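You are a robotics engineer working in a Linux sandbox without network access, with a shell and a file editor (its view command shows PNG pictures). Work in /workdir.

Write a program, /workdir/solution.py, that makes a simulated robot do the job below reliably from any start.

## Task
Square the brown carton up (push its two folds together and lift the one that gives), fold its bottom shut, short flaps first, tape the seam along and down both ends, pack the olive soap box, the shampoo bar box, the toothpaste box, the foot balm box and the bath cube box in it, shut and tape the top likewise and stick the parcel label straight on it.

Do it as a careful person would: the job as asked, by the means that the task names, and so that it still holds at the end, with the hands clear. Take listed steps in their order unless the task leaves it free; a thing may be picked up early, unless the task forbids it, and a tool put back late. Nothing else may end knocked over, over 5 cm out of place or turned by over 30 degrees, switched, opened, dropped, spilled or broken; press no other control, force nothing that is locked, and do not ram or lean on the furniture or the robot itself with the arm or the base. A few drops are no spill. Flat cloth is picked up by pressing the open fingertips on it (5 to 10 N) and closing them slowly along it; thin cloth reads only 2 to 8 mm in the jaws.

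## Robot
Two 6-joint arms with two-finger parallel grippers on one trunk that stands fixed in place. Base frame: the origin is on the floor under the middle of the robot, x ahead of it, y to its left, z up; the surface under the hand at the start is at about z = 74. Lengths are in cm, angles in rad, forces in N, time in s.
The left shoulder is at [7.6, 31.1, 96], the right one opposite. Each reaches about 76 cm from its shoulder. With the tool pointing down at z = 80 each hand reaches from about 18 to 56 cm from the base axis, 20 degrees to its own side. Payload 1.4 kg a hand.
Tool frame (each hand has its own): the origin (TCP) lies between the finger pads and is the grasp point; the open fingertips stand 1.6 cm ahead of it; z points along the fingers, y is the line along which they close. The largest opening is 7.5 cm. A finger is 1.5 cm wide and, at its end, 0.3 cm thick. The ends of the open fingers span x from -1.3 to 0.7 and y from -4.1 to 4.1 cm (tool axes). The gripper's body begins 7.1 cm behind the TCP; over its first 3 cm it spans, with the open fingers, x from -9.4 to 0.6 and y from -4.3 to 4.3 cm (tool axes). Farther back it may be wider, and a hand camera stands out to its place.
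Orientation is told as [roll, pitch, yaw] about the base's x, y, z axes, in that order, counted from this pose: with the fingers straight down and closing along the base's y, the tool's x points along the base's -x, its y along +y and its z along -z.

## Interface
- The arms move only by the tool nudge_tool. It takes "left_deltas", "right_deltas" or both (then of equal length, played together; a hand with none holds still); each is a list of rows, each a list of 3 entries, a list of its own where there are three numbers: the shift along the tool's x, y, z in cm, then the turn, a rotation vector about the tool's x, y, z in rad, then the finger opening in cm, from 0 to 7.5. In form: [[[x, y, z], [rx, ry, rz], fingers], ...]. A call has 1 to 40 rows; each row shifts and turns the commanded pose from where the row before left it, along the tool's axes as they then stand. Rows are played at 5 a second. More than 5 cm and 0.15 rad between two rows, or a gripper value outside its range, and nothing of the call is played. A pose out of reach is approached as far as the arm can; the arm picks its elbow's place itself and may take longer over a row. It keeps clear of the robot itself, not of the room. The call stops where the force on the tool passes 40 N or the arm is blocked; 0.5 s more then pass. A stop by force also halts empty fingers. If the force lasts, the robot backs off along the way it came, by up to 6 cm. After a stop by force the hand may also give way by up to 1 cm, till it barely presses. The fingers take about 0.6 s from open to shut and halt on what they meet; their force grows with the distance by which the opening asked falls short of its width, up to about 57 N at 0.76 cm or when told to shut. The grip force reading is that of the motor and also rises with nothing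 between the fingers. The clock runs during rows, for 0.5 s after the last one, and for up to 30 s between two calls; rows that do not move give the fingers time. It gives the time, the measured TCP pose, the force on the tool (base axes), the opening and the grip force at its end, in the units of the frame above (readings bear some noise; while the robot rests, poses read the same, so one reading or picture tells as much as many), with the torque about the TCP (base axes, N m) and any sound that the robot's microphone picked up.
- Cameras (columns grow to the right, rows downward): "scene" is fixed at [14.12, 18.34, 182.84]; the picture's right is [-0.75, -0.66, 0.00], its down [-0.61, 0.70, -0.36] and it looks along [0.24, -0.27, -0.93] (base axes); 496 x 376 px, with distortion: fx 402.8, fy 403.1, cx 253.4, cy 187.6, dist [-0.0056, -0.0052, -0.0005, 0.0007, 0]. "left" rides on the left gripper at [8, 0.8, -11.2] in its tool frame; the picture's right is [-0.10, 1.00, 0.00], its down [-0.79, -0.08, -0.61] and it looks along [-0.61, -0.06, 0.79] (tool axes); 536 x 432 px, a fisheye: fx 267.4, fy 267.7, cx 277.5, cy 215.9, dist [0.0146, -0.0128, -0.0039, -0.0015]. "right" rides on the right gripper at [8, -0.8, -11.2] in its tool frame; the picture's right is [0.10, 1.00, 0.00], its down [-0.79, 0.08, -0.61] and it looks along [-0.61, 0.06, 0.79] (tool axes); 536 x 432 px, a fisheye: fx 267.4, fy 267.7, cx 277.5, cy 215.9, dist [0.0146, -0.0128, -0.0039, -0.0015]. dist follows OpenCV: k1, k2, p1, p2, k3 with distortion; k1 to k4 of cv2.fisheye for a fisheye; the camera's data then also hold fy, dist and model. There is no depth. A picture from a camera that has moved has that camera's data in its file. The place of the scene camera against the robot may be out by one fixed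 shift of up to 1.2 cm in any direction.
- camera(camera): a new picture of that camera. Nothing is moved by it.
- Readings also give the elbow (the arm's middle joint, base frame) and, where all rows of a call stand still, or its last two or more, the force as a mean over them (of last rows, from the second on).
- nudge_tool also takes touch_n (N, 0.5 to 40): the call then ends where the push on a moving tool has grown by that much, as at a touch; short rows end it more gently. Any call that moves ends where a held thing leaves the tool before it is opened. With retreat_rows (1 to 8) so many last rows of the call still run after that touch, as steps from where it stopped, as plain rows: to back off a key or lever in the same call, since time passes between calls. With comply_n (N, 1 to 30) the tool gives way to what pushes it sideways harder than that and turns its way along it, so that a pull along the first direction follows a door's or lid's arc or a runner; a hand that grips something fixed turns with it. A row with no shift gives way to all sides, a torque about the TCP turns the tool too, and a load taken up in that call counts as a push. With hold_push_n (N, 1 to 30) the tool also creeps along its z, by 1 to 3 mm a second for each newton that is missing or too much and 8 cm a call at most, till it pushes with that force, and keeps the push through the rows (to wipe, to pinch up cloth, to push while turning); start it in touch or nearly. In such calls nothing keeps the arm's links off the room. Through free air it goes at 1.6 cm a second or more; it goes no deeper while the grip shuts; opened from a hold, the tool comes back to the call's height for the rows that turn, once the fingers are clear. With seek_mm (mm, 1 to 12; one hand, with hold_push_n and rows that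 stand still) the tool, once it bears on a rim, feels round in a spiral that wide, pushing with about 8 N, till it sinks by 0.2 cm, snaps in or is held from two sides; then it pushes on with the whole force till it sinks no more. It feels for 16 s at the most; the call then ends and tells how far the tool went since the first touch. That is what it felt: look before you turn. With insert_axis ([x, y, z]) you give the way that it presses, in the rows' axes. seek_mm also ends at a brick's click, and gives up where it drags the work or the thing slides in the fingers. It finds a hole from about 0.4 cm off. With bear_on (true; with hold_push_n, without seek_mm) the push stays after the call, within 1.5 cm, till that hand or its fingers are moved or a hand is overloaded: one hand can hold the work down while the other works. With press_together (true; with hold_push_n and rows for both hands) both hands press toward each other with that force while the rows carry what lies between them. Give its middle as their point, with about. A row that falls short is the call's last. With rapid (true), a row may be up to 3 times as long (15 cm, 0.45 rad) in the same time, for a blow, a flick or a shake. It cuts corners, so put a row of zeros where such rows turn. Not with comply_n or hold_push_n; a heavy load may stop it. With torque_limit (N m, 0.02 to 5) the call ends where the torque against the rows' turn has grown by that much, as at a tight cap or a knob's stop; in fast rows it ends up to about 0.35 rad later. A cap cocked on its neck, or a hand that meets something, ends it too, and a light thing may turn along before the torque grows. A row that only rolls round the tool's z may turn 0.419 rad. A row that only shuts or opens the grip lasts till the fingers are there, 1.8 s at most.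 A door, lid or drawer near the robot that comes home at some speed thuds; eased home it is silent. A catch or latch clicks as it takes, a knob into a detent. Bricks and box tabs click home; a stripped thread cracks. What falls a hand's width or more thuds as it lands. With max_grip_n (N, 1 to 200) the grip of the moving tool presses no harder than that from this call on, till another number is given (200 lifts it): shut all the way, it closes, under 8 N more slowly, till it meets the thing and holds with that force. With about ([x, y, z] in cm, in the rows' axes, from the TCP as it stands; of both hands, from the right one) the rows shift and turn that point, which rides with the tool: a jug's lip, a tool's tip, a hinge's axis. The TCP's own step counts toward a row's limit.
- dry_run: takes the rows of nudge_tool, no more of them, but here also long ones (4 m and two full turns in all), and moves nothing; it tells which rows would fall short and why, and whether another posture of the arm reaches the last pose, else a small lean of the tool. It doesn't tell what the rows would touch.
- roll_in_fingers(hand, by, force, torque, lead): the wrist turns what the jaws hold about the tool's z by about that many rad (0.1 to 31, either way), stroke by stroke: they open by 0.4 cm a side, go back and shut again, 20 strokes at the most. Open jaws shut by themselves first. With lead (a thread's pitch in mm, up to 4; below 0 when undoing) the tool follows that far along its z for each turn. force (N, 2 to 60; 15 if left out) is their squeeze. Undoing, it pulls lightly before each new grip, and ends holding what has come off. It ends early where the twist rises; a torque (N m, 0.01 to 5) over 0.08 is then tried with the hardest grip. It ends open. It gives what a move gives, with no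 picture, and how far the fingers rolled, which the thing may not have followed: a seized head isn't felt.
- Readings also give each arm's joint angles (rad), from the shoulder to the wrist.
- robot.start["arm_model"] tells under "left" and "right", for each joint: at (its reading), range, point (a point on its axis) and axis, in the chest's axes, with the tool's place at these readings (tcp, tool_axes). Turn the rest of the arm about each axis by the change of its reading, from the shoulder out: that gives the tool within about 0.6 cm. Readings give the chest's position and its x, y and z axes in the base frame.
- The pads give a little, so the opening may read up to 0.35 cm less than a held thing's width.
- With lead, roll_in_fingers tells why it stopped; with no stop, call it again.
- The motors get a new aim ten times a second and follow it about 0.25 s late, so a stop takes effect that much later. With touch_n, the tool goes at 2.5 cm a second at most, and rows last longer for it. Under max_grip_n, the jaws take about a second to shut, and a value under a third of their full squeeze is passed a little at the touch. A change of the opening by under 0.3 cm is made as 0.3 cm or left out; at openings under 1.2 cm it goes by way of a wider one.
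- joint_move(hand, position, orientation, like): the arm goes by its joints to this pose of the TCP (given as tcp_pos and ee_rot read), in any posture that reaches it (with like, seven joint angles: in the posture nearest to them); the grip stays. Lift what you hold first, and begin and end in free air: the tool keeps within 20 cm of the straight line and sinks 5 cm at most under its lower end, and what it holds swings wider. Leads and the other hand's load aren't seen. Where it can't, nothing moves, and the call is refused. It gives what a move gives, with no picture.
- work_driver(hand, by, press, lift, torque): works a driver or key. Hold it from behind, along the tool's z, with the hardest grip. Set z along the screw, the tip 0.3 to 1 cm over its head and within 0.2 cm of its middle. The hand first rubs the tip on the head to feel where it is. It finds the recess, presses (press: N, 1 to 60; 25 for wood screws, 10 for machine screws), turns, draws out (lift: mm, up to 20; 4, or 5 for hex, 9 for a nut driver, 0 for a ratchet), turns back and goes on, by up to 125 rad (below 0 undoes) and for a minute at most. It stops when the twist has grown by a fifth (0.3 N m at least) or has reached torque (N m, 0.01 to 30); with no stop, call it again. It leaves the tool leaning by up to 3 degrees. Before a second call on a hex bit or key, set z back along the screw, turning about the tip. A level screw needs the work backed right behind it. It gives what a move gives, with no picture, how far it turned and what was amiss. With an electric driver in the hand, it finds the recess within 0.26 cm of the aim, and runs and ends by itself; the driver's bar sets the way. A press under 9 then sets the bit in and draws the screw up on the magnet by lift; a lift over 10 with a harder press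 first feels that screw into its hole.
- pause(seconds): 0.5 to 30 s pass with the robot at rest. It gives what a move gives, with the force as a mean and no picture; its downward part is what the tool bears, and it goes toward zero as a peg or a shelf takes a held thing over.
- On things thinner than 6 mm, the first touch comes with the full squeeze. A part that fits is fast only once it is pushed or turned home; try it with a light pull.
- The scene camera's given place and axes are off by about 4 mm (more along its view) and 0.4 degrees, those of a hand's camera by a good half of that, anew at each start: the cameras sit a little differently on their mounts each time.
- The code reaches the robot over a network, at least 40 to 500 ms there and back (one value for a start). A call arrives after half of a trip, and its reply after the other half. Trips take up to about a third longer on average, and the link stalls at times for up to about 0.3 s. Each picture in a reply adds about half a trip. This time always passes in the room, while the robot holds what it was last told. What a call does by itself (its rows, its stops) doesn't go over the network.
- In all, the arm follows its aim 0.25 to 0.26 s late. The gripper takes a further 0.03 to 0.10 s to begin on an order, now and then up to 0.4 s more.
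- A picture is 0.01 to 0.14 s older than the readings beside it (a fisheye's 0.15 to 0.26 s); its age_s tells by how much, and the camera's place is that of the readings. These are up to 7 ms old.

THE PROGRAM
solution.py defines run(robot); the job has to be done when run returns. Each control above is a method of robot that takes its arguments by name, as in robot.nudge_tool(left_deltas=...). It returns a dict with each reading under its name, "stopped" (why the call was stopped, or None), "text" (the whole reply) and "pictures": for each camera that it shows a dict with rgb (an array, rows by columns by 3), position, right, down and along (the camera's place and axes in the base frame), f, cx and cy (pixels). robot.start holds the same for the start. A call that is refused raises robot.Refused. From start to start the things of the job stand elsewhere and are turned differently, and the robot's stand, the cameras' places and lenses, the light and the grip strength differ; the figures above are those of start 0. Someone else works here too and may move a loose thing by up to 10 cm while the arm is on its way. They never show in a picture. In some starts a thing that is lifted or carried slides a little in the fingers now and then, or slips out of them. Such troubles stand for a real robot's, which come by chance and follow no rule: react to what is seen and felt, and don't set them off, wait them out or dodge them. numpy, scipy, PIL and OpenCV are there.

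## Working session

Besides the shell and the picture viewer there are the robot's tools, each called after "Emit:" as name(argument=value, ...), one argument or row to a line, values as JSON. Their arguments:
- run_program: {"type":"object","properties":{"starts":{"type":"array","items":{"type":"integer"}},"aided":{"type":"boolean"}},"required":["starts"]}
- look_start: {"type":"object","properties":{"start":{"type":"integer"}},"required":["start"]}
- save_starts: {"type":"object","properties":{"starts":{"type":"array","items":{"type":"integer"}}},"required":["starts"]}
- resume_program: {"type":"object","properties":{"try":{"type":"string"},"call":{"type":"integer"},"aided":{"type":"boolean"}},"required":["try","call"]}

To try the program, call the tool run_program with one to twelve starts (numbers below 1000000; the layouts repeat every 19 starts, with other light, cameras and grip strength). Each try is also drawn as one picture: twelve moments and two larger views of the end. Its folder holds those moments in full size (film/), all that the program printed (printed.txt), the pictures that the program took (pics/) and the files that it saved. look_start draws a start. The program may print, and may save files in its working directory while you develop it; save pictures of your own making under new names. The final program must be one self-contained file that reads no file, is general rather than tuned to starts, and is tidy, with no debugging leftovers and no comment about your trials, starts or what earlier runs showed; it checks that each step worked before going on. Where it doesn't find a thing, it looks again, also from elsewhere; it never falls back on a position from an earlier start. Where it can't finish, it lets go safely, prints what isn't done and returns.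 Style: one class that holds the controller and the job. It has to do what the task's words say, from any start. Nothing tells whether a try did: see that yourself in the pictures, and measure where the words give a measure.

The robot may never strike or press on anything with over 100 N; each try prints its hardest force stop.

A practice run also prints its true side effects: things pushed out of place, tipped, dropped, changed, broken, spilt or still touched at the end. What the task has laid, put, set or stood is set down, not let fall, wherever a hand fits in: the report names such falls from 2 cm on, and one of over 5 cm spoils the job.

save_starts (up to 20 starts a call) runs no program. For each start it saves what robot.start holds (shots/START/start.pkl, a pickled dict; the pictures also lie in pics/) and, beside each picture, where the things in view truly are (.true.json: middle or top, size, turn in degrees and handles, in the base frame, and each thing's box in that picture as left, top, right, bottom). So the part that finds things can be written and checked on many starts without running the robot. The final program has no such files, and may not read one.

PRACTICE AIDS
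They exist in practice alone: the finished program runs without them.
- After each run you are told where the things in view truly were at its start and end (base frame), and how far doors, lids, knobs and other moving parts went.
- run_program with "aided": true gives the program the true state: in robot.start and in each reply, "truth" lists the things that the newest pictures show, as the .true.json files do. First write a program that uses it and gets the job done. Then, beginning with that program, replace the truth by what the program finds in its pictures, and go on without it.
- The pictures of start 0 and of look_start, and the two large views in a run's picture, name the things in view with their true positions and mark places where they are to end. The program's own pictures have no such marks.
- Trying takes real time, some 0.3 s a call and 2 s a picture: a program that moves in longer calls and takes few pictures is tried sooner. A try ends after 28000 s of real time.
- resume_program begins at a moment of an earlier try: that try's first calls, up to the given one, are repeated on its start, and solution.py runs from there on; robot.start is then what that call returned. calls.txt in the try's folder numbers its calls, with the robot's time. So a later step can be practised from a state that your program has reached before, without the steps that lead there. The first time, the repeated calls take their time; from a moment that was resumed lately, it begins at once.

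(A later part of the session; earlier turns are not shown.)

Emit:
run_program(
  starts=[400,401,402,403,404,405,406,407,408,409,410,411],
  aided=false,
)

```text
start 400: the program ran to its end; ended at 1511 s after 546 calls; force stops 0; side effects: none; picture: runs/118_start400/film.png
truly, at the start (base frame, cm): brown carton middle [27.8, -8.3, 74.2], turned -92.0 degrees; olive soap box middle [52.7, 16.8, 75.5], turned -159.0 degrees; brown carton inside top [23.3, -8.2, 82.3], turned -92.0 degrees; shampoo bar box middle [22.2, 17.4, 75.5], turned -127.0 degrees; toothpaste box middle [42.9, 14.0, 75.5], turned 101.0 degrees; foot balm box middle [53.2, -6.2, 75.8], turned -11.0 degrees; bath cube box middle [49.7, 33.6, 75.6], turned -122.0 degrees; parcel label middle [58.7, -36.7, 81.5], turned -84.0 degrees; brown carton left wall middle [27.9, -4.8, 74.8], turned to 2.0 degrees (shut 90.0, open 0.0); brown carton front top flap middle [36.9, -8.6, 74.2], turned to 0.0 degrees (shut 90.0, open 0.0); brown carton back wall middle [27.4, -24.3, 75.1], turned to 178.0 degrees (shut 90.0, open 0.0); brown carton left top flap middle [36.6, -5.1, 74.8], turned to 0.0 degrees (shut 90.0, open 0.0); brown carton back top flap middle [36.5, -24.6, 75.1], turned to 0.0 degrees (shut 90.0, open 0.0); brown carton front bottom flap middle [18.7, -8.1, 74.2], turned to 0.0 degrees (shut 90.0, open 0.0); brown carton left bottom flap middle [19.1, -4.6, 74.8], turned to 0.0 degrees (shut 90.0, open 0.0); brown carton back bottom flap middle [18.2, -24.1, 75.1], turned to 0.0 degrees (shut 90.0, open 0.0)
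truly, at the end (base frame, cm): brown carton middle [44.0, -0.4, 79.2], turned -33.0 degrees; parcel label middle [41.5, -4.5, 84.5], turned -123.0 degrees; blue tape gun middle [35.4, -44.8, 76.9], turned 21.0 degrees
truly, parts that move: brown carton left wall turns from 90 (shut) to 0 (open) degrees: 2 at the start, 2 to 134 on the way, 89.8 at the end; brown carton front top flap turns from 90 (shut) to 0 (open) degrees: 0 at the start, -0.6 to 91.4 on the way, 90.3 at the end; brown carton back wall turns from 90 (shut) to 0 (open) degrees: 178 at the start, 46 to 178 on the way, 90.2 at the end; brown carton left top flap turns from 90 (shut) to 0 (open) degrees: 0 at the start, -0.8 to 161.9 on the way, 98.5 at the end; brown carton back top flap turns from 90 (shut) to 0 (open) degrees: 0 at the start, -7.2 to 90.3 on the way, 90.2 at the end; brown carton front bottom flap turns from 90 (shut) to 0 (open) degrees: 0 at the start, -4 to 90.8 on the way, 90 at the end; brown carton left bottom flap turns from 90 (shut) to 0 (open) degrees: 0 at the start, -0.6 to 162 on the way, 89.7 at the end; brown carton back bottom flap turns from 90 (shut) to 0 (open) degrees: 0 at the start, -6 to 90.8 on the way, 90 at the end
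The carton is packed, taped and labelled.

start 401: the program ran to its end; ended at 1463 s after 510 calls; force stops 0; side effects: none; picture: runs/118_start401/film.png
truly, at the start (base frame, cm): brown carton middle [44.0, 3.0, 74.2], turned -90.0 degrees; olive soap box middle [35.2, 26.6, 75.5], turned -101.0 degrees; brown carton inside top [39.5, 3.0, 82.3], turned -90.0 degrees; shampoo bar box middle [44.3, 42.5, 75.5], turned -156.0 degrees; toothpaste box middle [50.1, 30.3, 75.5], turned -177.0 degrees; foot balm box middle [47.8, 18.9, 75.8], turned -34.0 degrees; bath cube box middle [61.0, 40.5, 75.6], turned 54.0 degrees; parcel label middle [66.0, -25.0, 81.5], turned -90.0 degrees; brown carton front bottom flap middle [34.9, 3.0, 74.2], turned to 0.0 degrees (shut 90.0, open 0.0); brown carton left bottom flap middle [35.3, 6.5, 74.8], turned to 0.0 degrees (shut 90.0, open 0.0); brown carton back bottom flap middle [34.9, -13.0, 75.1], turned to 0.0 degrees (shut 90.0, open 0.0); brown carton left wall middle [44.0, 6.5, 74.8], turned to 2.0 degrees (shut 90.0, open 0.0); brown carton back wall middle [44.0, -13.0, 75.1], turned to 178.0 degrees (shut 90.0, open 0.0); brown carton left top flap middle [52.7, 6.5, 74.8], turned to 0.0 degrees (shut 90.0, open 0.0); brown carton front top flap middle [53.1, 3.0, 74.2], turned to 0.0 degrees (shut 90.0, open 0.0); brown carton back top flap middle [53.1, -13.0, 75.1], turned to 0.0 degrees (shut 90.0, open 0.0)
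truly, at the end (base frame, cm): brown carton middle [43.6, 0.0, 79.2], turned -34.0 degrees; parcel label middle [40.7, -4.5, 84.5], turned -124.0 degrees
truly, parts that move: brown carton front bottom flap turns from 90 (shut) to 0 (open) degrees: 0 at the start, -4.3 to 90.8 on the way, 90 at the end; brown carton left bottom flap turns from 90 (shut) to 0 (open) degrees: 0 at the start, -0.2 to 161.3 on the way, 89.7 at the end; brown carton back bottom flap turns from 90 (shut) to 0 (open) degrees: 0 at the start, -5.9 to 90.7 on the way, 90 at the end; brown carton left wall turns from 90 (shut) to 0 (open) degrees: 2 at the start, 2 to 134.8 on the way, 88.3 at the end; brown carton back wall turns from 90 (shut) to 0 (open) degrees: 178 at the start, 45.2 to 178 on the way, 91.7 at the end; brown carton left top flap turns from 90 (shut) to 0 (open) degrees: 0 at the start, -1.6 to 162 on the way, 98.5 at the end; brown carton front top flap turns from 90 (shut) to 0 (open) degrees: 0 at the start, -0.5 to 90.6 on the way, 90.3 at the end; brown carton back top flap turns from 90 (shut) to 0 (open) degrees: 0 at the start, -6.4 to 90.3 on the way, 90.2 at the end
The carton is packed, taped and labelled.

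start 402: the program ran to its end; ended at 1499 s after 504 calls; force stops 0; side effects: none; picture: runs/118_start402/film.png
truly, at the start (base frame, cm): brown carton middle [28.8, -5.6, 74.2], turned -66.0 degrees; olive soap box middle [28.3, 23.9, 75.5], turned -98.0 degrees; brown carton inside top [24.8, -7.4, 82.3], turned -66.0 degrees; shampoo bar box middle [32.6, 46.3, 75.5], turned -104.0 degrees; toothpaste box middle [53.8, 0.1, 75.5], turned 0.0 degrees; foot balm box middle [49.9, 40.3, 75.8], turned 21.0 degrees; bath cube box middle [48.4, 17.4, 75.6], turned -114.0 degrees; parcel label middle [59.5, -30.9, 81.5], turned -114.0 degrees; brown carton left wall middle [27.4, -2.4, 74.8], turned to 2.0 degrees (shut 90.0, open 0.0); brown carton front top flap middle [37.2, -1.9, 74.2], turned to 0.0 degrees (shut 90.0, open 0.0); brown carton left top flap middle [35.4, 1.1, 74.8], turned to 0.0 degrees (shut 90.0, open 0.0); brown carton back wall middle [35.3, -20.2, 75.1], turned to 178.0 degrees (shut 90.0, open 0.0); brown carton left bottom flap middle [19.4, -6.0, 74.8], turned to 0.0 degrees (shut 90.0, open 0.0); brown carton front bottom flap middle [20.5, -9.3, 74.2], turned to 0.0 degrees (shut 90.0, open 0.0); brown carton back top flap middle [43.7, -16.5, 75.1], turned to 0.0 degrees (shut 90.0, open 0.0); brown carton right wall middle [36.8, -23.5, 74.5], turned to 2.0 degrees (shut 90.0, open 0.0)
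truly, at the end (base frame, cm): brown carton middle [44.1, 0.3, 79.2], turned -34.0 degrees; parcel label middle [41.9, -4.3, 84.5], turned -125.0 degrees
truly, parts that move: brown carton left wall turns from 90 (shut) to 0 (open) degrees: 2 at the start, 2 to 134.5 on the way, 89.2 at the end; brown carton front top flap turns from 90 (shut) to 0 (open) degrees: 0 at the start, -0.4 to 90.7 on the way, 90.3 at the end; brown carton left top flap turns from 90 (shut) to 0 (open) degrees: 0 at the start, -1.4 to 162.5 on the way, 98.9 at the end; brown carton back wall turns from 90 (shut) to 0 (open) degrees: 178 at the start, 45.5 to 178 on the way, 90.8 at the end; brown carton left bottom flap turns from 90 (shut) to 0 (open) degrees: 0 at the start, -0.1 to 161.9 on the way, 89.7 at the end; brown carton front bottom flap turns from 90 (shut) to 0 (open) degrees: 0 at the start, -4.8 to 90.8 on the way, 90 at the end; brown carton back top flap turns from 90 (shut) to 0 (open) degrees: 0 at the start, -7.8 to 90.3 on the way, 90.2 at the end; brown carton right wall turns from 90 (shut) to 0 (open) degrees: 2 at the start, 2 to 134.5 on the way, 89.2 at the end
The carton is packed, taped and labelled.

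start 403: the program ran to its end; ended at 1364 s after 523 calls; force stops 0; side effects: none; picture: runs/118_start403/film.png
truly, at the start (base frame, cm): brown carton middle [34.8, -8.5, 74.2], turned -82.0 degrees; olive soap box middle [30.2, 10.1, 75.5], turned 96.0 degrees; brown carton inside top [30.4, -9.2, 82.3], turned -82.0 degrees; shampoo bar box middle [34.7, 20.8, 75.5], turned -177.0 degrees; toothpaste box middle [57.1, 4.9, 75.5], turned -29.0 degrees; foot balm box middle [36.3, 31.1, 75.8], turned 107.0 degrees; bath cube box middle [63.8, 17.7, 75.6], turned -143.0 degrees; parcel label middle [61.6, -34.8, 81.5], turned -91.0 degrees; brown carton left wall middle [34.3, -5.1, 74.8], turned to 2.0 degrees (shut 90.0, open 0.0); brown carton left bottom flap middle [25.7, -6.3, 74.8], turned to 0.0 degrees (shut 90.0, open 0.0); brown carton front bottom flap middle [25.8, -9.9, 74.2], turned to 0.0 degrees (shut 90.0, open 0.0); brown carton left top flap middle [43.0, -3.8, 74.8], turned to 0.0 degrees (shut 90.0, open 0.0); brown carton front top flap middle [43.9, -7.2, 74.2], turned to 0.0 degrees (shut 90.0, open 0.0); brown carton back wall middle [37.2, -24.3, 75.1], turned to 178.0 degrees (shut 90.0, open 0.0); brown carton back bottom flap middle [28.1, -25.7, 75.1], turned to 0.0 degrees (shut 90.0, open 0.0); brown carton back top flap middle [46.2, -23.0, 75.1], turned to 0.0 degrees (shut 90.0, open 0.0)
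truly, at the end (base frame, cm): brown carton middle [44.5, -0.1, 79.2], turned -34.0 degrees; parcel label middle [42.2, -4.6, 84.5], turned -124.0 degrees
truly, parts that move: brown carton left wall turns from 90 (shut) to 0 (open) degrees: 2 at the start, 2 to 134.6 on the way, 91.1 at the end; brown carton left bottom flap turns from 90 (shut) to 0 (open) degrees: 0 at the start, -0.4 to 160.8 on the way, 89.7 at the end; brown carton front bottom flap turns from 90 (shut) to 0 (open) degrees: 0 at the start, -4.2 to 90.6 on the way, 90 at the end; brown carton left top flap turns from 90 (shut) to 0 (open) degrees: 0 at the start, -1.2 to 161.9 on the way, 98.4 at the end; brown carton front top flap turns from 90 (shut) to 0 (open) degrees: 0 at the start, -0.6 to 91.2 on the way, 90.3 at the end; brown carton back wall turns from 90 (shut) to 0 (open) degrees: 178 at the start, 45.4 to 178 on the way, 88.9 at the end; brown carton back bottom flap turns from 90 (shut) to 0 (open) degrees: 0 at the start, -4.8 to 90.6 on the way, 90 at the end; brown carton back top flap turns from 90 (shut) to 0 (open) degrees: 0 at the start, -6.1 to 90.3 on the way, 90.2 at the end
Trouble: the bath cube box has been moved.
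The carton is packed, taped and labelled.

start 404: the program ran to its end; ended at 1176 s after 347 calls; force stops 0; side effects: kit balm was dropped, not set down; foot balm box was let fall 20 cm into its place; picture: runs/118_start404/film.png
truly, at the start (base frame, cm): brown carton middle [44.0, -12.0, 74.2], turned -90.0 degrees; olive soap box middle [44.8, 6.3, 75.5], turned -65.0 degrees; brown carton inside top [39.5, -12.0, 82.3], turned -90.0 degrees; shampoo bar box middle [37.7, 28.2, 75.5], turned -122.0 degrees; toothpaste box middle [54.5, 16.3, 75.5], turned 179.0 degrees; foot balm box middle [66.4, 9.1, 75.8], turned 12.0 degrees; bath cube box middle [59.9, 25.6, 75.6], turned 12.0 degrees; parcel label middle [72.4, -41.0, 81.5], turned -62.0 degrees; brown carton front bottom flap middle [34.9, -12.0, 74.2], turned to 0.0 degrees (shut 90.0, open 0.0); brown carton left bottom flap middle [35.3, -8.5, 74.8], turned to 0.0 degrees (shut 90.0, open 0.0); brown carton back bottom flap middle [34.9, -28.0, 75.1], turned to 0.0 degrees (shut 90.0, open 0.0); brown carton left wall middle [44.0, -8.5, 74.8], turned to 2.0 degrees (shut 90.0, open 0.0); brown carton back wall middle [44.0, -28.0, 75.1], turned to 178.0 degrees (shut 90.0, open 0.0); brown carton left top flap middle [52.7, -8.5, 74.8], turned to 0.0 degrees (shut 90.0, open 0.0); brown carton front top flap middle [53.1, -12.0, 74.2], turned to 0.0 degrees (shut 90.0, open 0.0); brown carton back top flap middle [53.1, -28.0, 75.1], turned to 0.0 degrees (shut 90.0, open 0.0)
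truly, at the end (base frame, cm): brown carton middle [45.6, 5.3, 79.2], turned -43.0 degrees; olive soap box middle [49.8, 34.6, 75.5], turned 6.0 degrees; brown carton inside top [40.1, -0.7, 74.8], turned -43.0 degrees; shampoo bar box middle [48.0, -2.9, 76.4], turned -134.0 degrees; toothpaste box middle [40.0, 42.4, 75.5], turned -160.0 degrees; foot balm box middle [55.3, 0.3, 75.8], turned 127.0 degrees; bath cube box middle [59.9, 25.6, 75.6], turned 12.0 degrees; parcel label middle [72.4, -41.0, 81.5], turned -62.0 degrees
truly, parts that move: brown carton front bottom flap turns from 90 (shut) to 0 (open) degrees: 0 at the start, -4.1 to 90.6 on the way, 90.5 at the end; brown carton left bottom flap turns from 90 (shut) to 0 (open) degrees: 0 at the start, -0.4 to 159.9 on the way, 95.2 at the end; brown carton back bottom flap turns from 90 (shut) to 0 (open) degrees: 0 at the start, -5.4 to 90.6 on the way, 90.5 at the end; brown carton left wall turns from 90 (shut) to 0 (open) degrees: 2 at the start, 2 to 133.2 on the way, 91.4 at the end; brown carton back wall turns from 90 (shut) to 0 (open) degrees: 178 at the start, 46.8 to 178 on the way, 88.6 at the end; brown carton left top flap turns from 90 (shut) to 0 (open) degrees: 0 at the start, -0.7 to 0 on the way, -0.7 at the end; brown carton front top flap turns from 90 (shut) to 0 (open) degrees: 0 at the start, -0.1 to 1.8 on the way, 1.1 at the end; brown carton back top flap turns from 90 (shut) to 0 (open) degrees: 0 at the start, -6.4 to 1.1 on the way, -1.3 at the end
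Trouble: the gun has slipped out of the fingers.
Trouble: the foot balm box has slipped out of the fingers.
Trouble: there is no way to reach the foot balm box.
Trouble: there is no way to reach the foot balm box.
Trouble: there is no way to reach the foot balm box.
Trouble: there is no way to reach the foot balm box.
Trouble: the gun is not to be seen.
Not done: pack box 2 of 5; pack box 3 of 5; pack box 4 of 5; pack box 5 of 5; fold the top shut; tape the top; put the tape gun back; stick the label on.

start 405: the program ran to its end; ended at 1741 s after 582 calls; force stops 0; side effects: none; picture: runs/118_start405/film.png
truly, at the start (base frame, cm): brown carton middle [47.4, -10.2, 74.2], turned -113.0 degrees; olive soap box middle [32.1, 18.6, 75.5], turned 82.0 degrees; brown carton inside top [43.3, -8.5, 82.3], turned -113.0 degrees; shampoo bar box middle [45.4, 20.6, 75.5], turned -57.0 degrees; toothpaste box middle [60.6, 16.3, 75.5], turned 8.0 degrees; foot balm box middle [68.0, -8.0, 75.8], turned 33.0 degrees; bath cube box middle [45.4, 34.0, 75.6], turned 52.0 degrees; parcel label middle [72.0, -36.4, 81.5], turned -106.0 degrees; blue tape gun middle [44.6, -49.2, 76.9], turned 7.0 degrees; brown carton right wall middle [39.9, -28.2, 74.5], turned to 2.0 degrees (shut 90.0, open 0.0); brown carton right top flap middle [47.9, -31.5, 74.5], turned to -0.0 degrees (shut 90.0, open 0.0); brown carton right bottom flap middle [31.8, -24.8, 74.5], turned to -0.0 degrees (shut 90.0, open 0.0); brown carton back wall middle [41.2, -24.9, 75.1], turned to 178.0 degrees (shut 90.0, open 0.0); brown carton back top flap middle [49.7, -28.5, 75.1], turned to 0.0 degrees (shut 90.0, open 0.0); brown carton back bottom flap middle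 [32.8, -21.4, 75.1], turned to 0.0 degrees (shut 90.0, open 0.0)
truly, at the end (base frame, cm): brown carton middle [44.7, 0.0, 79.2], turned -33.0 degrees; parcel label middle [42.2, -4.3, 84.5], turned -125.0 degrees
truly, parts that move: brown carton right wall turns from 90 (shut) to 0 (open) degrees: 2 at the start, 2 to 132.9 on the way, 89 at the end; brown carton right top flap turns from 90 (shut) to 0 (open) degrees: -0 at the start, -0 to 112.6 on the way, 90 at the end; brown carton right bottom flap turns from 90 (shut) to 0 (open) degrees: -0 at the start, -0.1 to 158.9 on the way, 89.7 at the end; brown carton back wall turns from 90 (shut) to 0 (open) degrees: 178 at the start, 47.1 to 178 on the way, 91 at the end; brown carton back top flap turns from 90 (shut) to 0 (open) degrees: 0 at the start, -5.8 to 90.3 on the way, 90.2 at the end; brown carton back bottom flap turns from 90 (shut) to 0 (open) degrees: 0 at the start, -5.3 to 90.7 on the way, 90 at the end; brown carton left bottom flap turns from 90 (shut) to 0 (open) degrees: 0 at the start, -0.2 to 161.9 on the way, 89.7 at the end; brown carton front bottom flap turns from 90 (shut) to 0 (open) degrees: 0 at the start, -9 to 90.8 on the way, 90 at the end
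Trouble: the shampoo bar box is not in the fingers.
The carton is packed, taped and labelled.

start 406: the program ran to its end; ended at 1414 s after 534 calls; force stops 0; side effects: none; picture: runs/118_start406/film.png
truly, at the start (base frame, cm): brown carton middle [34.0, -2.0, 74.2], turned -90.0 degrees; olive soap box middle [21.1, 14.8, 75.5], turned 146.0 degrees; brown carton inside top [29.5, -2.0, 82.3], turned -90.0 degrees; shampoo bar box middle [34.6, 37.7, 75.5], turned 32.0 degrees; toothpaste box middle [46.9, 18.1, 75.5], turned 171.0 degrees; foot balm box middle [52.9, 4.9, 75.8], turned 54.0 degrees; bath cube box middle [50.2, 37.0, 75.6], turned -21.0 degrees; parcel label middle [56.0, -30.0, 81.5], turned -90.0 degrees; brown carton back bottom flap middle [24.9, -18.0, 75.1], turned to 0.0 degrees (shut 90.0, open 0.0); brown carton front bottom flap middle [24.9, -2.0, 74.2], turned to 0.0 degrees (shut 90.0, open 0.0); brown carton left bottom flap middle [25.3, 1.5, 74.8], turned to 0.0 degrees (shut 90.0, open 0.0); brown carton back wall middle [34.0, -18.0, 75.1], turned to 178.0 degrees (shut 90.0, open 0.0); brown carton left wall middle [34.0, 1.5, 74.8], turned to 2.0 degrees (shut 90.0, open 0.0); brown carton left top flap middle [42.7, 1.5, 74.8], turned to 0.0 degrees (shut 90.0, open 0.0); brown carton back top flap middle [43.1, -18.0, 75.1], turned to 0.0 degrees (shut 90.0, open 0.0); brown carton front top flap middle [43.1, -2.0, 74.2], turned to 0.0 degrees (shut 90.0, open 0.0)
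truly, at the end (base frame, cm): brown carton middle [44.0, -0.5, 79.2], turned -34.0 degrees; parcel label middle [41.9, -4.8, 84.5], turned -124.0 degrees; blue tape gun middle [36.2, -43.9, 76.9], turned 9.0 degrees
truly, parts that move: brown carton back bottom flap turns from 90 (shut) to 0 (open) degrees: 0 at the start, -6.9 to 90.8 on the way, 90 at the end; brown carton front bottom flap turns from 90 (shut) to 0 (open) degrees: 0 at the start, -4 to 90.7 on the way, 90 at the end; brown carton left bottom flap turns from 90 (shut) to 0 (open) degrees: 0 at the start, -0.8 to 162.1 on the way, 89.7 at the end; brown carton back wall turns from 90 (shut) to 0 (open) degrees: 178 at the start, 45.6 to 178 on the way, 89.4 at the end; brown carton left wall turns from 90 (shut) to 0 (open) degrees: 2 at the start, 2 to 134.4 on the way, 90.6 at the end; brown carton left top flap turns from 90 (shut) to 0 (open) degrees: 0 at the start, -1.5 to 160.7 on the way, 97.7 at the end; brown carton back top flap turns from 90 (shut) to 0 (open) degrees: 0 at the start, -7.5 to 90.3 on the way, 90.2 at the end; brown carton front top flap turns from 90 (shut) to 0 (open) degrees: 0 at the start, -0.4 to 91.2 on the way, 90.3 at the end
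The carton is packed, taped and labelled.

start 407: the program ran to its end; ended at 1728 s after 582 calls; force stops 0; side effects: none; picture: runs/118_start407/film.png
truly, at the start (base frame, cm): brown carton middle [29.3, -10.4, 74.2], turned -76.0 degrees; olive soap box middle [48.3, 12.2, 75.5], turned 81.0 degrees; brown carton inside top [25.0, -11.5, 82.3], turned -76.0 degrees; shampoo bar box middle [36.2, 12.4, 75.5], turned 173.0 degrees; toothpaste box middle [26.3, 24.8, 75.5], turned 5.0 degrees; foot balm box middle [52.6, -15.8, 75.8], turned 30.0 degrees; bath cube box middle [49.3, 26.1, 75.6], turned 54.0 degrees; parcel label middle [64.8, -35.9, 81.5], turned -63.0 degrees; blue tape gun middle [35.3, -45.3, 76.9], turned -2.0 degrees; brown carton right bottom flap middle [25.6, -31.4, 74.5], turned to -0.0 degrees (shut 90.0, open 0.0); brown carton right wall middle [34.0, -29.4, 74.5], turned to 2.0 degrees (shut 90.0, open 0.0); brown carton back bottom flap middle [24.3, -28.1, 75.1], turned to 0.0 degrees (shut 90.0, open 0.0); brown carton back wall middle [33.2, -25.9, 75.1], turned to 178.0 degrees (shut 90.0, open 0.0); brown carton right top flap middle [42.5, -27.2, 74.5], turned to -0.0 degrees (shut 90.0, open 0.0); brown carton back top flap middle [42.1, -23.7, 75.1], turned to 0.0 degrees (shut 90.0, open 0.0)
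truly, at the end (base frame, cm): brown carton middle [35.8, -14.4, 87.1], turned -29.0 degrees; olive soap box middle [49.6, 37.0, 75.5], turned -170.0 degrees; brown carton inside top [39.8, -7.2, 91.6], turned -29.0 degrees; shampoo bar box middle [44.6, 46.8, 75.5], turned -66.0 degrees; toothpaste box middle [26.3, 24.8, 75.5], turned 5.0 degrees; foot balm box middle [36.6, 34.5, 75.8], turned 98.0 degrees; bath cube box middle [49.3, 26.1, 75.6], turned 54.0 degrees; parcel label middle [64.8, -35.9, 81.5], turned -63.0 degrees; blue tape gun middle [35.1, -45.4, 76.9], turned -3.0 degrees
truly, parts that move: brown carton right bottom flap turns from 90 (shut) to 0 (open) degrees: -0 at the start, -0 to 158.7 on the way, 96.3 at the end; brown carton right wall turns from 90 (shut) to 0 (open) degrees: 2 at the start, 2 to 133.8 on the way, 89.9 at the end; brown carton back bottom flap turns from 90 (shut) to 0 (open) degrees: 0 at the start, -5.6 to 90.7 on the way, 90.7 at the end; brown carton back wall turns from 90 (shut) to 0 (open) degrees: 178 at the start, 46.2 to 178 on the way, 90.1 at the end; brown carton right top flap turns from 90 (shut) to 0 (open) degrees: -0 at the start, -0 to 0.1 on the way, 0.1 at the end; brown carton back top flap turns from 90 (shut) to 0 (open) degrees: 0 at the start, -2.2 to 1 on the way, -0.4 at the end; brown carton front bottom flap turns from 90 (shut) to 0 (open) degrees: 0 at the start, -4.8 to 90.7 on the way, 90.6 at the end; brown carton front top flap turns from 90 (shut) to 0 (open) degrees: 0 at the start, 0 to 4.7 on the way, 1.1 at the end
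Trouble: the gun has slipped out of the fingers.
Trouble: the tape does not lie along the seam and down both ends.
Trouble: the tape does not lie along the seam and down both ends.
Trouble: the tape does not lie along the seam and down both ends.
Trouble: the tape does not lie along the seam and down both ends.
Not done: tape the bottom; turn the carton over; pack box 1 of 5; pack box 2 of 5; pack box 3 of 5; pack box 4 of 5; pack box 5 of 5; fold the top shut; tape the top; put the tape gun back; stick the label on.

start 408: the program ran to its end; ended at 1496 s after 553 calls; force stops 0; side effects: none; picture: runs/118_start408/film.png
truly, at the start (base frame, cm): brown carton middle [43.5, -4.0, 74.2], turned -92.0 degrees; olive soap box middle [64.8, 28.6, 75.5], turned 84.0 degrees; brown carton inside top [39.1, -3.8, 82.3], turned -92.0 degrees; shampoo bar box middle [45.2, 16.5, 75.5], turned 61.0 degrees; toothpaste box middle [48.1, 35.6, 75.5], turned -96.0 degrees; foot balm box middle [54.1, 23.3, 75.8], turned -109.0 degrees; bath cube box middle [32.2, 35.6, 75.6], turned 62.0 degrees; parcel label middle [69.4, -31.8, 81.5], turned -66.0 degrees; brown carton front bottom flap middle [34.4, -3.7, 74.2], turned to 0.0 degrees (shut 90.0, open 0.0); brown carton left bottom flap middle [34.9, -0.2, 74.8], turned to 0.0 degrees (shut 90.0, open 0.0); brown carton back bottom flap middle [33.8, -19.7, 75.1], turned to 0.0 degrees (shut 90.0, open 0.0); brown carton left wall middle [43.7, -0.5, 74.8], turned to 2.0 degrees (shut 90.0, open 0.0); brown carton back wall middle [42.9, -20.0, 75.1], turned to 178.0 degrees (shut 90.0, open 0.0); brown carton left top flap middle [52.4, -0.8, 74.8], turned to 0.0 degrees (shut 90.0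, open 0.0); brown carton front top flap middle [52.6, -4.3, 74.2], turned to 0.0 degrees (shut 90.0, open 0.0); brown carton back top flap middle [52.1, -20.3, 75.1], turned to 0.0 degrees (shut 90.0, open 0.0)
truly, at the end (base frame, cm): brown carton middle [44.0, 0.2, 79.2], turned -33.0 degrees; parcel label middle [40.6, -3.6, 84.5], turned -124.0 degrees
truly, parts that move: brown carton front bottom flap turns from 90 (shut) to 0 (open) degrees: 0 at the start, -4.4 to 90.6 on the way, 90 at the end; brown carton left bottom flap turns from 90 (shut) to 0 (open) degrees: 0 at the start, -0.2 to 160.4 on the way, 89.7 at the end; brown carton back bottom flap turns from 90 (shut) to 0 (open) degrees: 0 at the start, -5.2 to 90.6 on the way, 90 at the end; brown carton left wall turns from 90 (shut) to 0 (open) degrees: 2 at the start, 2 to 134 on the way, 90.9 at the end; brown carton back wall turns from 90 (shut) to 0 (open) degrees: 178 at the start, 46.1 to 178 on the way, 89.1 at the end; brown carton left top flap turns from 90 (shut) to 0 (open) degrees: 0 at the start, -0.7 to 159.1 on the way, 96.6 at the end; brown carton front top flap turns from 90 (shut) to 0 (open) degrees: 0 at the start, -0.2 to 91.1 on the way, 90.3 at the end; brown carton back top flap turns from 90 (shut) to 0 (open) degrees: 0 at the start, -5 to 90.3 on the way, 90.2 at the end
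Trouble: the shampoo bar box is not in the fingers.
The carton is packed, taped and labelled.

start 409: the program ran to its end; ended at 1509 s after 555 calls; force stops 0; side effects: none; picture: runs/118_start409/film.png
truly, at the start (base frame, cm): brown carton middle [49.0, -12.0, 74.2], turned -90.0 degrees; olive soap box middle [67.0, -5.3, 75.5], turned 80.0 degrees; brown carton inside top [44.5, -12.0, 82.3], turned -90.0 degrees; shampoo bar box middle [41.2, 14.7, 75.5], turned -173.0 degrees; toothpaste box middle [39.0, 27.4, 75.5], turned -172.0 degrees; foot balm box middle [71.0, 13.0, 75.8], turned 151.0 degrees; bath cube box middle [59.7, 20.7, 75.6], turned 161.0 degrees; parcel label middle [71.0, -40.0, 81.5], turned -90.0 degrees; brown carton front bottom flap middle [39.9, -12.0, 74.2], turned to 0.0 degrees (shut 90.0, open 0.0); brown carton left bottom flap middle [40.3, -8.5, 74.8], turned to 0.0 degrees (shut 90.0, open 0.0); brown carton back bottom flap middle [39.9, -28.0, 75.1], turned to 0.0 degrees (shut 90.0, open 0.0); brown carton left wall middle [49.0, -8.5, 74.8], turned to 2.0 degrees (shut 90.0, open 0.0); brown carton back wall middle [49.0, -28.0, 75.1], turned to 178.0 degrees (shut 90.0, open 0.0); brown carton left top flap middle [57.7, -8.5, 74.8], turned to 0.0 degrees (shut 90.0, open 0.0); brown carton front top flap middle [58.1, -12.0, 74.2], turned to 0.0 degrees (shut 90.0, open 0.0); brown carton back top flap middle [58.1, -28.0, 75.1], turned to 0.0 degrees (shut 90.0, open 0.0)
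truly, at the end (base frame, cm): brown carton middle [44.0, -0.6, 79.2], turned -34.0 degrees; parcel label middle [42.0, -4.4, 84.5], turned -123.0 degrees
truly, parts that move: brown carton front bottom flap turns from 90 (shut) to 0 (open) degrees: 0 at the start, -3.3 to 90.7 on the way, 90 at the end; brown carton left bottom flap turns from 90 (shut) to 0 (open) degrees: 0 at the start, -0.3 to 161.8 on the way, 89.7 at the end; brown carton back bottom flap turns from 90 (shut) to 0 (open) degrees: 0 at the start, -5.6 to 90.7 on the way, 90 at the end; brown carton left wall turns from 90 (shut) to 0 (open) degrees: 2 at the start, 2 to 134.2 on the way, 90.9 at the end; brown carton back wall turns from 90 (shut) to 0 (open) degrees: 178 at the start, 45.8 to 178 on the way, 89.1 at the end; brown carton left top flap turns from 90 (shut) to 0 (open) degrees: 0 at the start, -1.5 to 161.3 on the way, 98 at the end; brown carton front top flap turns from 90 (shut) to 0 (open) degrees: 0 at the start, -0.7 to 91.1 on the way, 90.3 at the end; brown carton back top flap turns from 90 (shut) to 0 (open) degrees: 0 at the start, -5.1 to 90.3 on the way, 90.2 at the end
The carton is packed, taped and labelled.

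start 410: the program ran to its end; ended at 1481 s after 531 calls; force stops 0; side effects: none; picture: runs/118_start410/film.png
truly, at the start (base frame, cm): brown carton middle [42.2, 1.2, 74.2], turned -108.0 degrees; olive soap box middle [27.0, 38.0, 75.5], turned -171.0 degrees; brown carton inside top [38.0, 2.5, 82.3], turned -108.0 degrees; shampoo bar box middle [37.7, 25.4, 75.5], turned 52.0 degrees; toothpaste box middle [54.0, 18.7, 75.5], turned -9.0 degrees; foot balm box middle [49.4, 43.7, 75.8], turned 39.0 degrees; bath cube box middle [57.4, 31.6, 75.6], turned 100.0 degrees; parcel label middle [66.1, -27.1, 81.5], turned -95.0 degrees; brown carton back bottom flap middle [28.6, -11.2, 75.1], turned to 0.0 degrees (shut 90.0, open 0.0); brown carton front bottom flap middle [33.5, 4.0, 74.2], turned to 0.0 degrees (shut 90.0, open 0.0); brown carton right bottom flap middle [27.9, -14.7, 74.5], turned to -0.0 degrees (shut 90.0, open 0.0); brown carton left bottom flap middle [35.0, 7.2, 74.8], turned to 0.0 degrees (shut 90.0, open 0.0); brown carton back wall middle [37.3, -14.1, 75.1], turned to 178.0 degrees (shut 90.0, open 0.0); brown carton right wall middle [36.2, -17.4, 74.5], turned to 2.0 degrees (shut 90.0, open 0.0); brown carton left wall middle [43.3, 4.5, 74.8], turned to 2.0 degrees (shut 90.0, open 0.0); brown carton back top flap middle [46.0, -16.9, 75.1], turned to 0.0 degrees (shut 90.0, open 0.0)
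truly, at the end (base frame, cm): brown carton middle [43.6, 0.2, 79.2], turned -34.0 degrees; parcel label middle [41.5, -4.6, 84.5], turned -125.0 degrees
truly, parts that move: brown carton back bottom flap turns from 90 (shut) to 0 (open) degrees: 0 at the start, -5.2 to 90.6 on the way, 90 at the end; brown carton front bottom flap turns from 90 (shut) to 0 (open) degrees: 0 at the start, -4 to 90.6 on the way, 90 at the end; brown carton right bottom flap turns from 90 (shut) to 0 (open) degrees: -0 at the start, -0 to 161.5 on the way, 89.7 at the end; brown carton left bottom flap turns from 90 (shut) to 0 (open) degrees: 0 at the start, -0.1 to 161 on the way, 89.7 at the end; brown carton back wall turns from 90 (shut) to 0 (open) degrees: 178 at the start, 47.5 to 178 on the way, 92.2 at the end; brown carton right wall turns from 90 (shut) to 0 (open) degrees: 2 at the start, 2 to 132.5 on the way, 87.8 at the end; brown carton left wall turns from 90 (shut) to 0 (open) degrees: 2 at the start, 2 to 132.5 on the way, 87.8 at the end; brown carton back top flap turns from 90 (shut) to 0 (open) degrees: 0 at the start, -7 to 90.3 on the way, 90.2 at the end
Trouble: the foot balm box has been moved.
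The carton is packed, taped and labelled.

start 411: the program ran to its end; ended at 1386 s after 532 calls; force stops 0; side effects: none; picture: runs/118_start411/film.png
truly, at the start (base frame, cm): brown carton middle [33.3, -0.6, 74.2], turned -58.0 degrees; olive soap box middle [27.9, 21.5, 75.5], turned 109.0 degrees; brown carton inside top [29.5, -3.0, 82.3], turned -58.0 degrees; shampoo bar box middle [32.4, 40.9, 75.5], turned -169.0 degrees; toothpaste box middle [37.7, 27.0, 75.5], turned 115.0 degrees; foot balm box middle [58.9, 0.1, 75.8], turned 45.0 degrees; bath cube box middle [54.2, 15.2, 75.6], turned 93.0 degrees; parcel label middle [59.1, -32.8, 81.5], turned -87.0 degrees; brown carton front bottom flap middle [25.5, -5.4, 74.2], turned to 0.0 degrees (shut 90.0, open 0.0); brown carton back bottom flap middle [33.9, -19.0, 75.1], turned to 0.0 degrees (shut 90.0, open 0.0); brown carton left bottom flap middle [24.0, -2.2, 74.8], turned to 0.0 degrees (shut 90.0, open 0.0); brown carton back wall middle [41.6, -14.3, 75.1], turned to 178.0 degrees (shut 90.0, open 0.0); brown carton left wall middle [31.4, 2.4, 74.8], turned to 2.0 degrees (shut 90.0, open 0.0); brown carton left top flap middle [38.9, 6.9, 74.8], turned to 0.0 degrees (shut 90.0, open 0.0); brown carton front top flap middle [41.1, 4.1, 74.2], turned to 0.0 degrees (shut 90.0, open 0.0); brown carton back top flap middle [49.4, -9.5, 75.1], turned to 0.0 degrees (shut 90.0, open 0.0)
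truly, at the end (base frame, cm): brown carton middle [43.9, 0.3, 79.2], turned -33.0 degrees; parcel label middle [41.2, -4.1, 84.5], turned -124.0 degrees; blue tape gun middle [34.9, -43.0, 76.9], turned 14.0 degrees
truly, parts that move: brown carton front bottom flap turns from 90 (shut) to 0 (open) degrees: 0 at the start, -3.5 to 90.7 on the way, 90 at the end; brown carton back bottom flap turns from 90 (shut) to 0 (open) degrees: 0 at the start, -6.8 to 90.7 on the way, 90 at the end; brown carton left bottom flap turns from 90 (shut) to 0 (open) degrees: 0 at the start, 0 to 162 on the way, 89.7 at the end; brown carton back wall turns from 90 (shut) to 0 (open) degrees: 178 at the start, 46.3 to 178 on the way, 89.3 at the end; brown carton left wall turns from 90 (shut) to 0 (open) degrees: 2 at the start, 2 to 133.7 on the way, 90.7 at the end; brown carton left top flap turns from 90 (shut) to 0 (open) degrees: 0 at the start, -0.3 to 158 on the way, 95.9 at the end; brown carton front top flap turns from 90 (shut) to 0 (open) degrees: 0 at the start, 0 to 90.9 on the way, 90.3 at the end; brown carton back top flap turns from 90 (shut) to 0 (open) degrees: 0 at the start, -6.3 to 90.3 on the way, 90.2 at the end
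The carton is packed, taped and labelled.
```

```bash
cd /workdir; ls runs/118_start404 runs/118_start404/film; ls runs/118_start404/pics | tr '\n' ' '; cat w/see.py; cat runs/118_start404/calls.txt | tail -5
```

```text
runs/118_start404:
calls.txt
film
film.png
pics
printed.txt
solution.py

runs/118_start404/film:
00_0s.png
01_99s.png
02_169s.png
03_287s.png
04_430s.png
05_515s.png
06_680s.png
07_743s.png
08_867s.png
09_1098s.png
10_1160s.png
11_1176s.png
000_left.json 000_left.png 000_right.json 000_right.png 000_scene.json 000_scene.png 001_scene.json 001_scene.png 003_scene.json 003_scene.png 006_left.json 006_left.png 008_left.json 008_left.png 011_left.json 011_left.png 014_left.json 014_left.png 017_left.json 017_left.png 019_left.json 019_left.png 022_left.json 022_left.png 025_left.json 025_left.png 027_left.json 027_left.png 030_left.json 030_left.png 033_left.json 033_left.png 037_right.json 037_right.png 040_right.json 040_right.png 042_right.json 042_right.png 045_right.json 045_right.png 047_right.json 047_right.png 050_right.json 050_right.png 052_right.json 052_right.png 055_right.json 055_right.png 057_right.json 057_right.png 060_right.json 060_right.png 062_right.json 062_right.png 065_scene.json 065_scene.png 068_right.json 068_right.png 083_left.json 083_left.png 094_left.json 094_left.png 104_scene.json 104_scene.png 106_scene.json 106_scene.png 112_scene.json 112_scene.png 113_scene.json 113_scene.png 115_scene.json 115_scene.png 127_scene.json 127_scene.png 130_scene.json 130_scene.png 141_scene.json 141_scene.png 143_scene.json 143_scene.png 153_scene.json 153_scene.png 155_scene.json 155_scene.png 161_scene.json 161_scene.png 163_scene.json 163_scene.png 170_scene.json 170_scene.png 172_scene.json 172_scene.png 187_scene.json 187_scene.png 188_scene.json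 188_scene.png 190_right.json 190_right.png 198_scene.json 198_scene.png 202_left.json 202_left.png 250_scene.json 250_scene.png 253_right.json 253_right.png 255_scene.json 255_scene.png 257_left.json 257_left.png 260_right.json 260_right.png 264_scene.json 264_scene.png 273_scene.json 273_scene.png 275_scene.json 275_scene.png 285_scene.json 285_scene.png 286_scene.json 286_scene.png 288_left.json 288_left.png 290_left.json 290_left.png 295_scene.json 295_scene.png 304_scene.json 304_scene.png 306_left.json 306_left.png 308_scene.json 308_scene.png 310_left.json 310_left.png 312_left.json 312_left.png 322_scene.json 322_scene.png 324_left.json 324_left.png 326_scene.json 326_scene.png 327_scene.json 327_scene.png 328_scene.json 328_scene.png 329_scene.json 329_scene.png 330_scene.json 330_scene.png 332_right.json 332_right.png 334_right.json 334_right.png 336_right.json 336_right.png 338_right.json 338_right.png 340_right.json 340_right.png 342_right.json 342_right.png 344_right.json 344_right.png 347_right.json 347_right.png 349_right.json 349_right.png 351_left.json 351_left.png 353_left.json 353_left.png 355_left.json 355_left.png 357_left.json 357_left.png 363_scene.json 363_scene.png 364_scene.json 364_scene.png 366_right.json 366_right.png 368_right.json 368_right.png 381_scene.json 381_scene.png 382_scene.json 382_scene.png """see.py cols scale run:call[:x0,y0,x1,y1] ... (run may be left out after the first)"""
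from vis import *
ims=[]; run=None
for a in sys.argv[3:]:
    p=a.split(':')
    if '_' in p[0]: run=p.pop(0).replace('_','_start')
    im=cv2.imread(pic_of(run,int(p[0])))
    if len(p)>1: c=[int(v) for v in p[1].split(',')]; im=im[c[1]:c[3],c[0]:c[2]]
    sc=float(sys.argv[2]); im=cv2.resize(im,None,fx=sc,fy=sc,interpolation=cv2.INTER_CUBIC if sc>1 else cv2.INTER_AREA)
    cv2.putText(im,run[-3:]+':'+p[0],(3,14),0,0.5,(0,255,255),1); ims.append(im)
sheet(ims,int(sys.argv[1]))
343 1167.7 s nudge_tool
344 1169.0 s nudge_tool
345 1173.6 s nudge_tool
346 1173.8 s camera
347 1175.8 s camera
```

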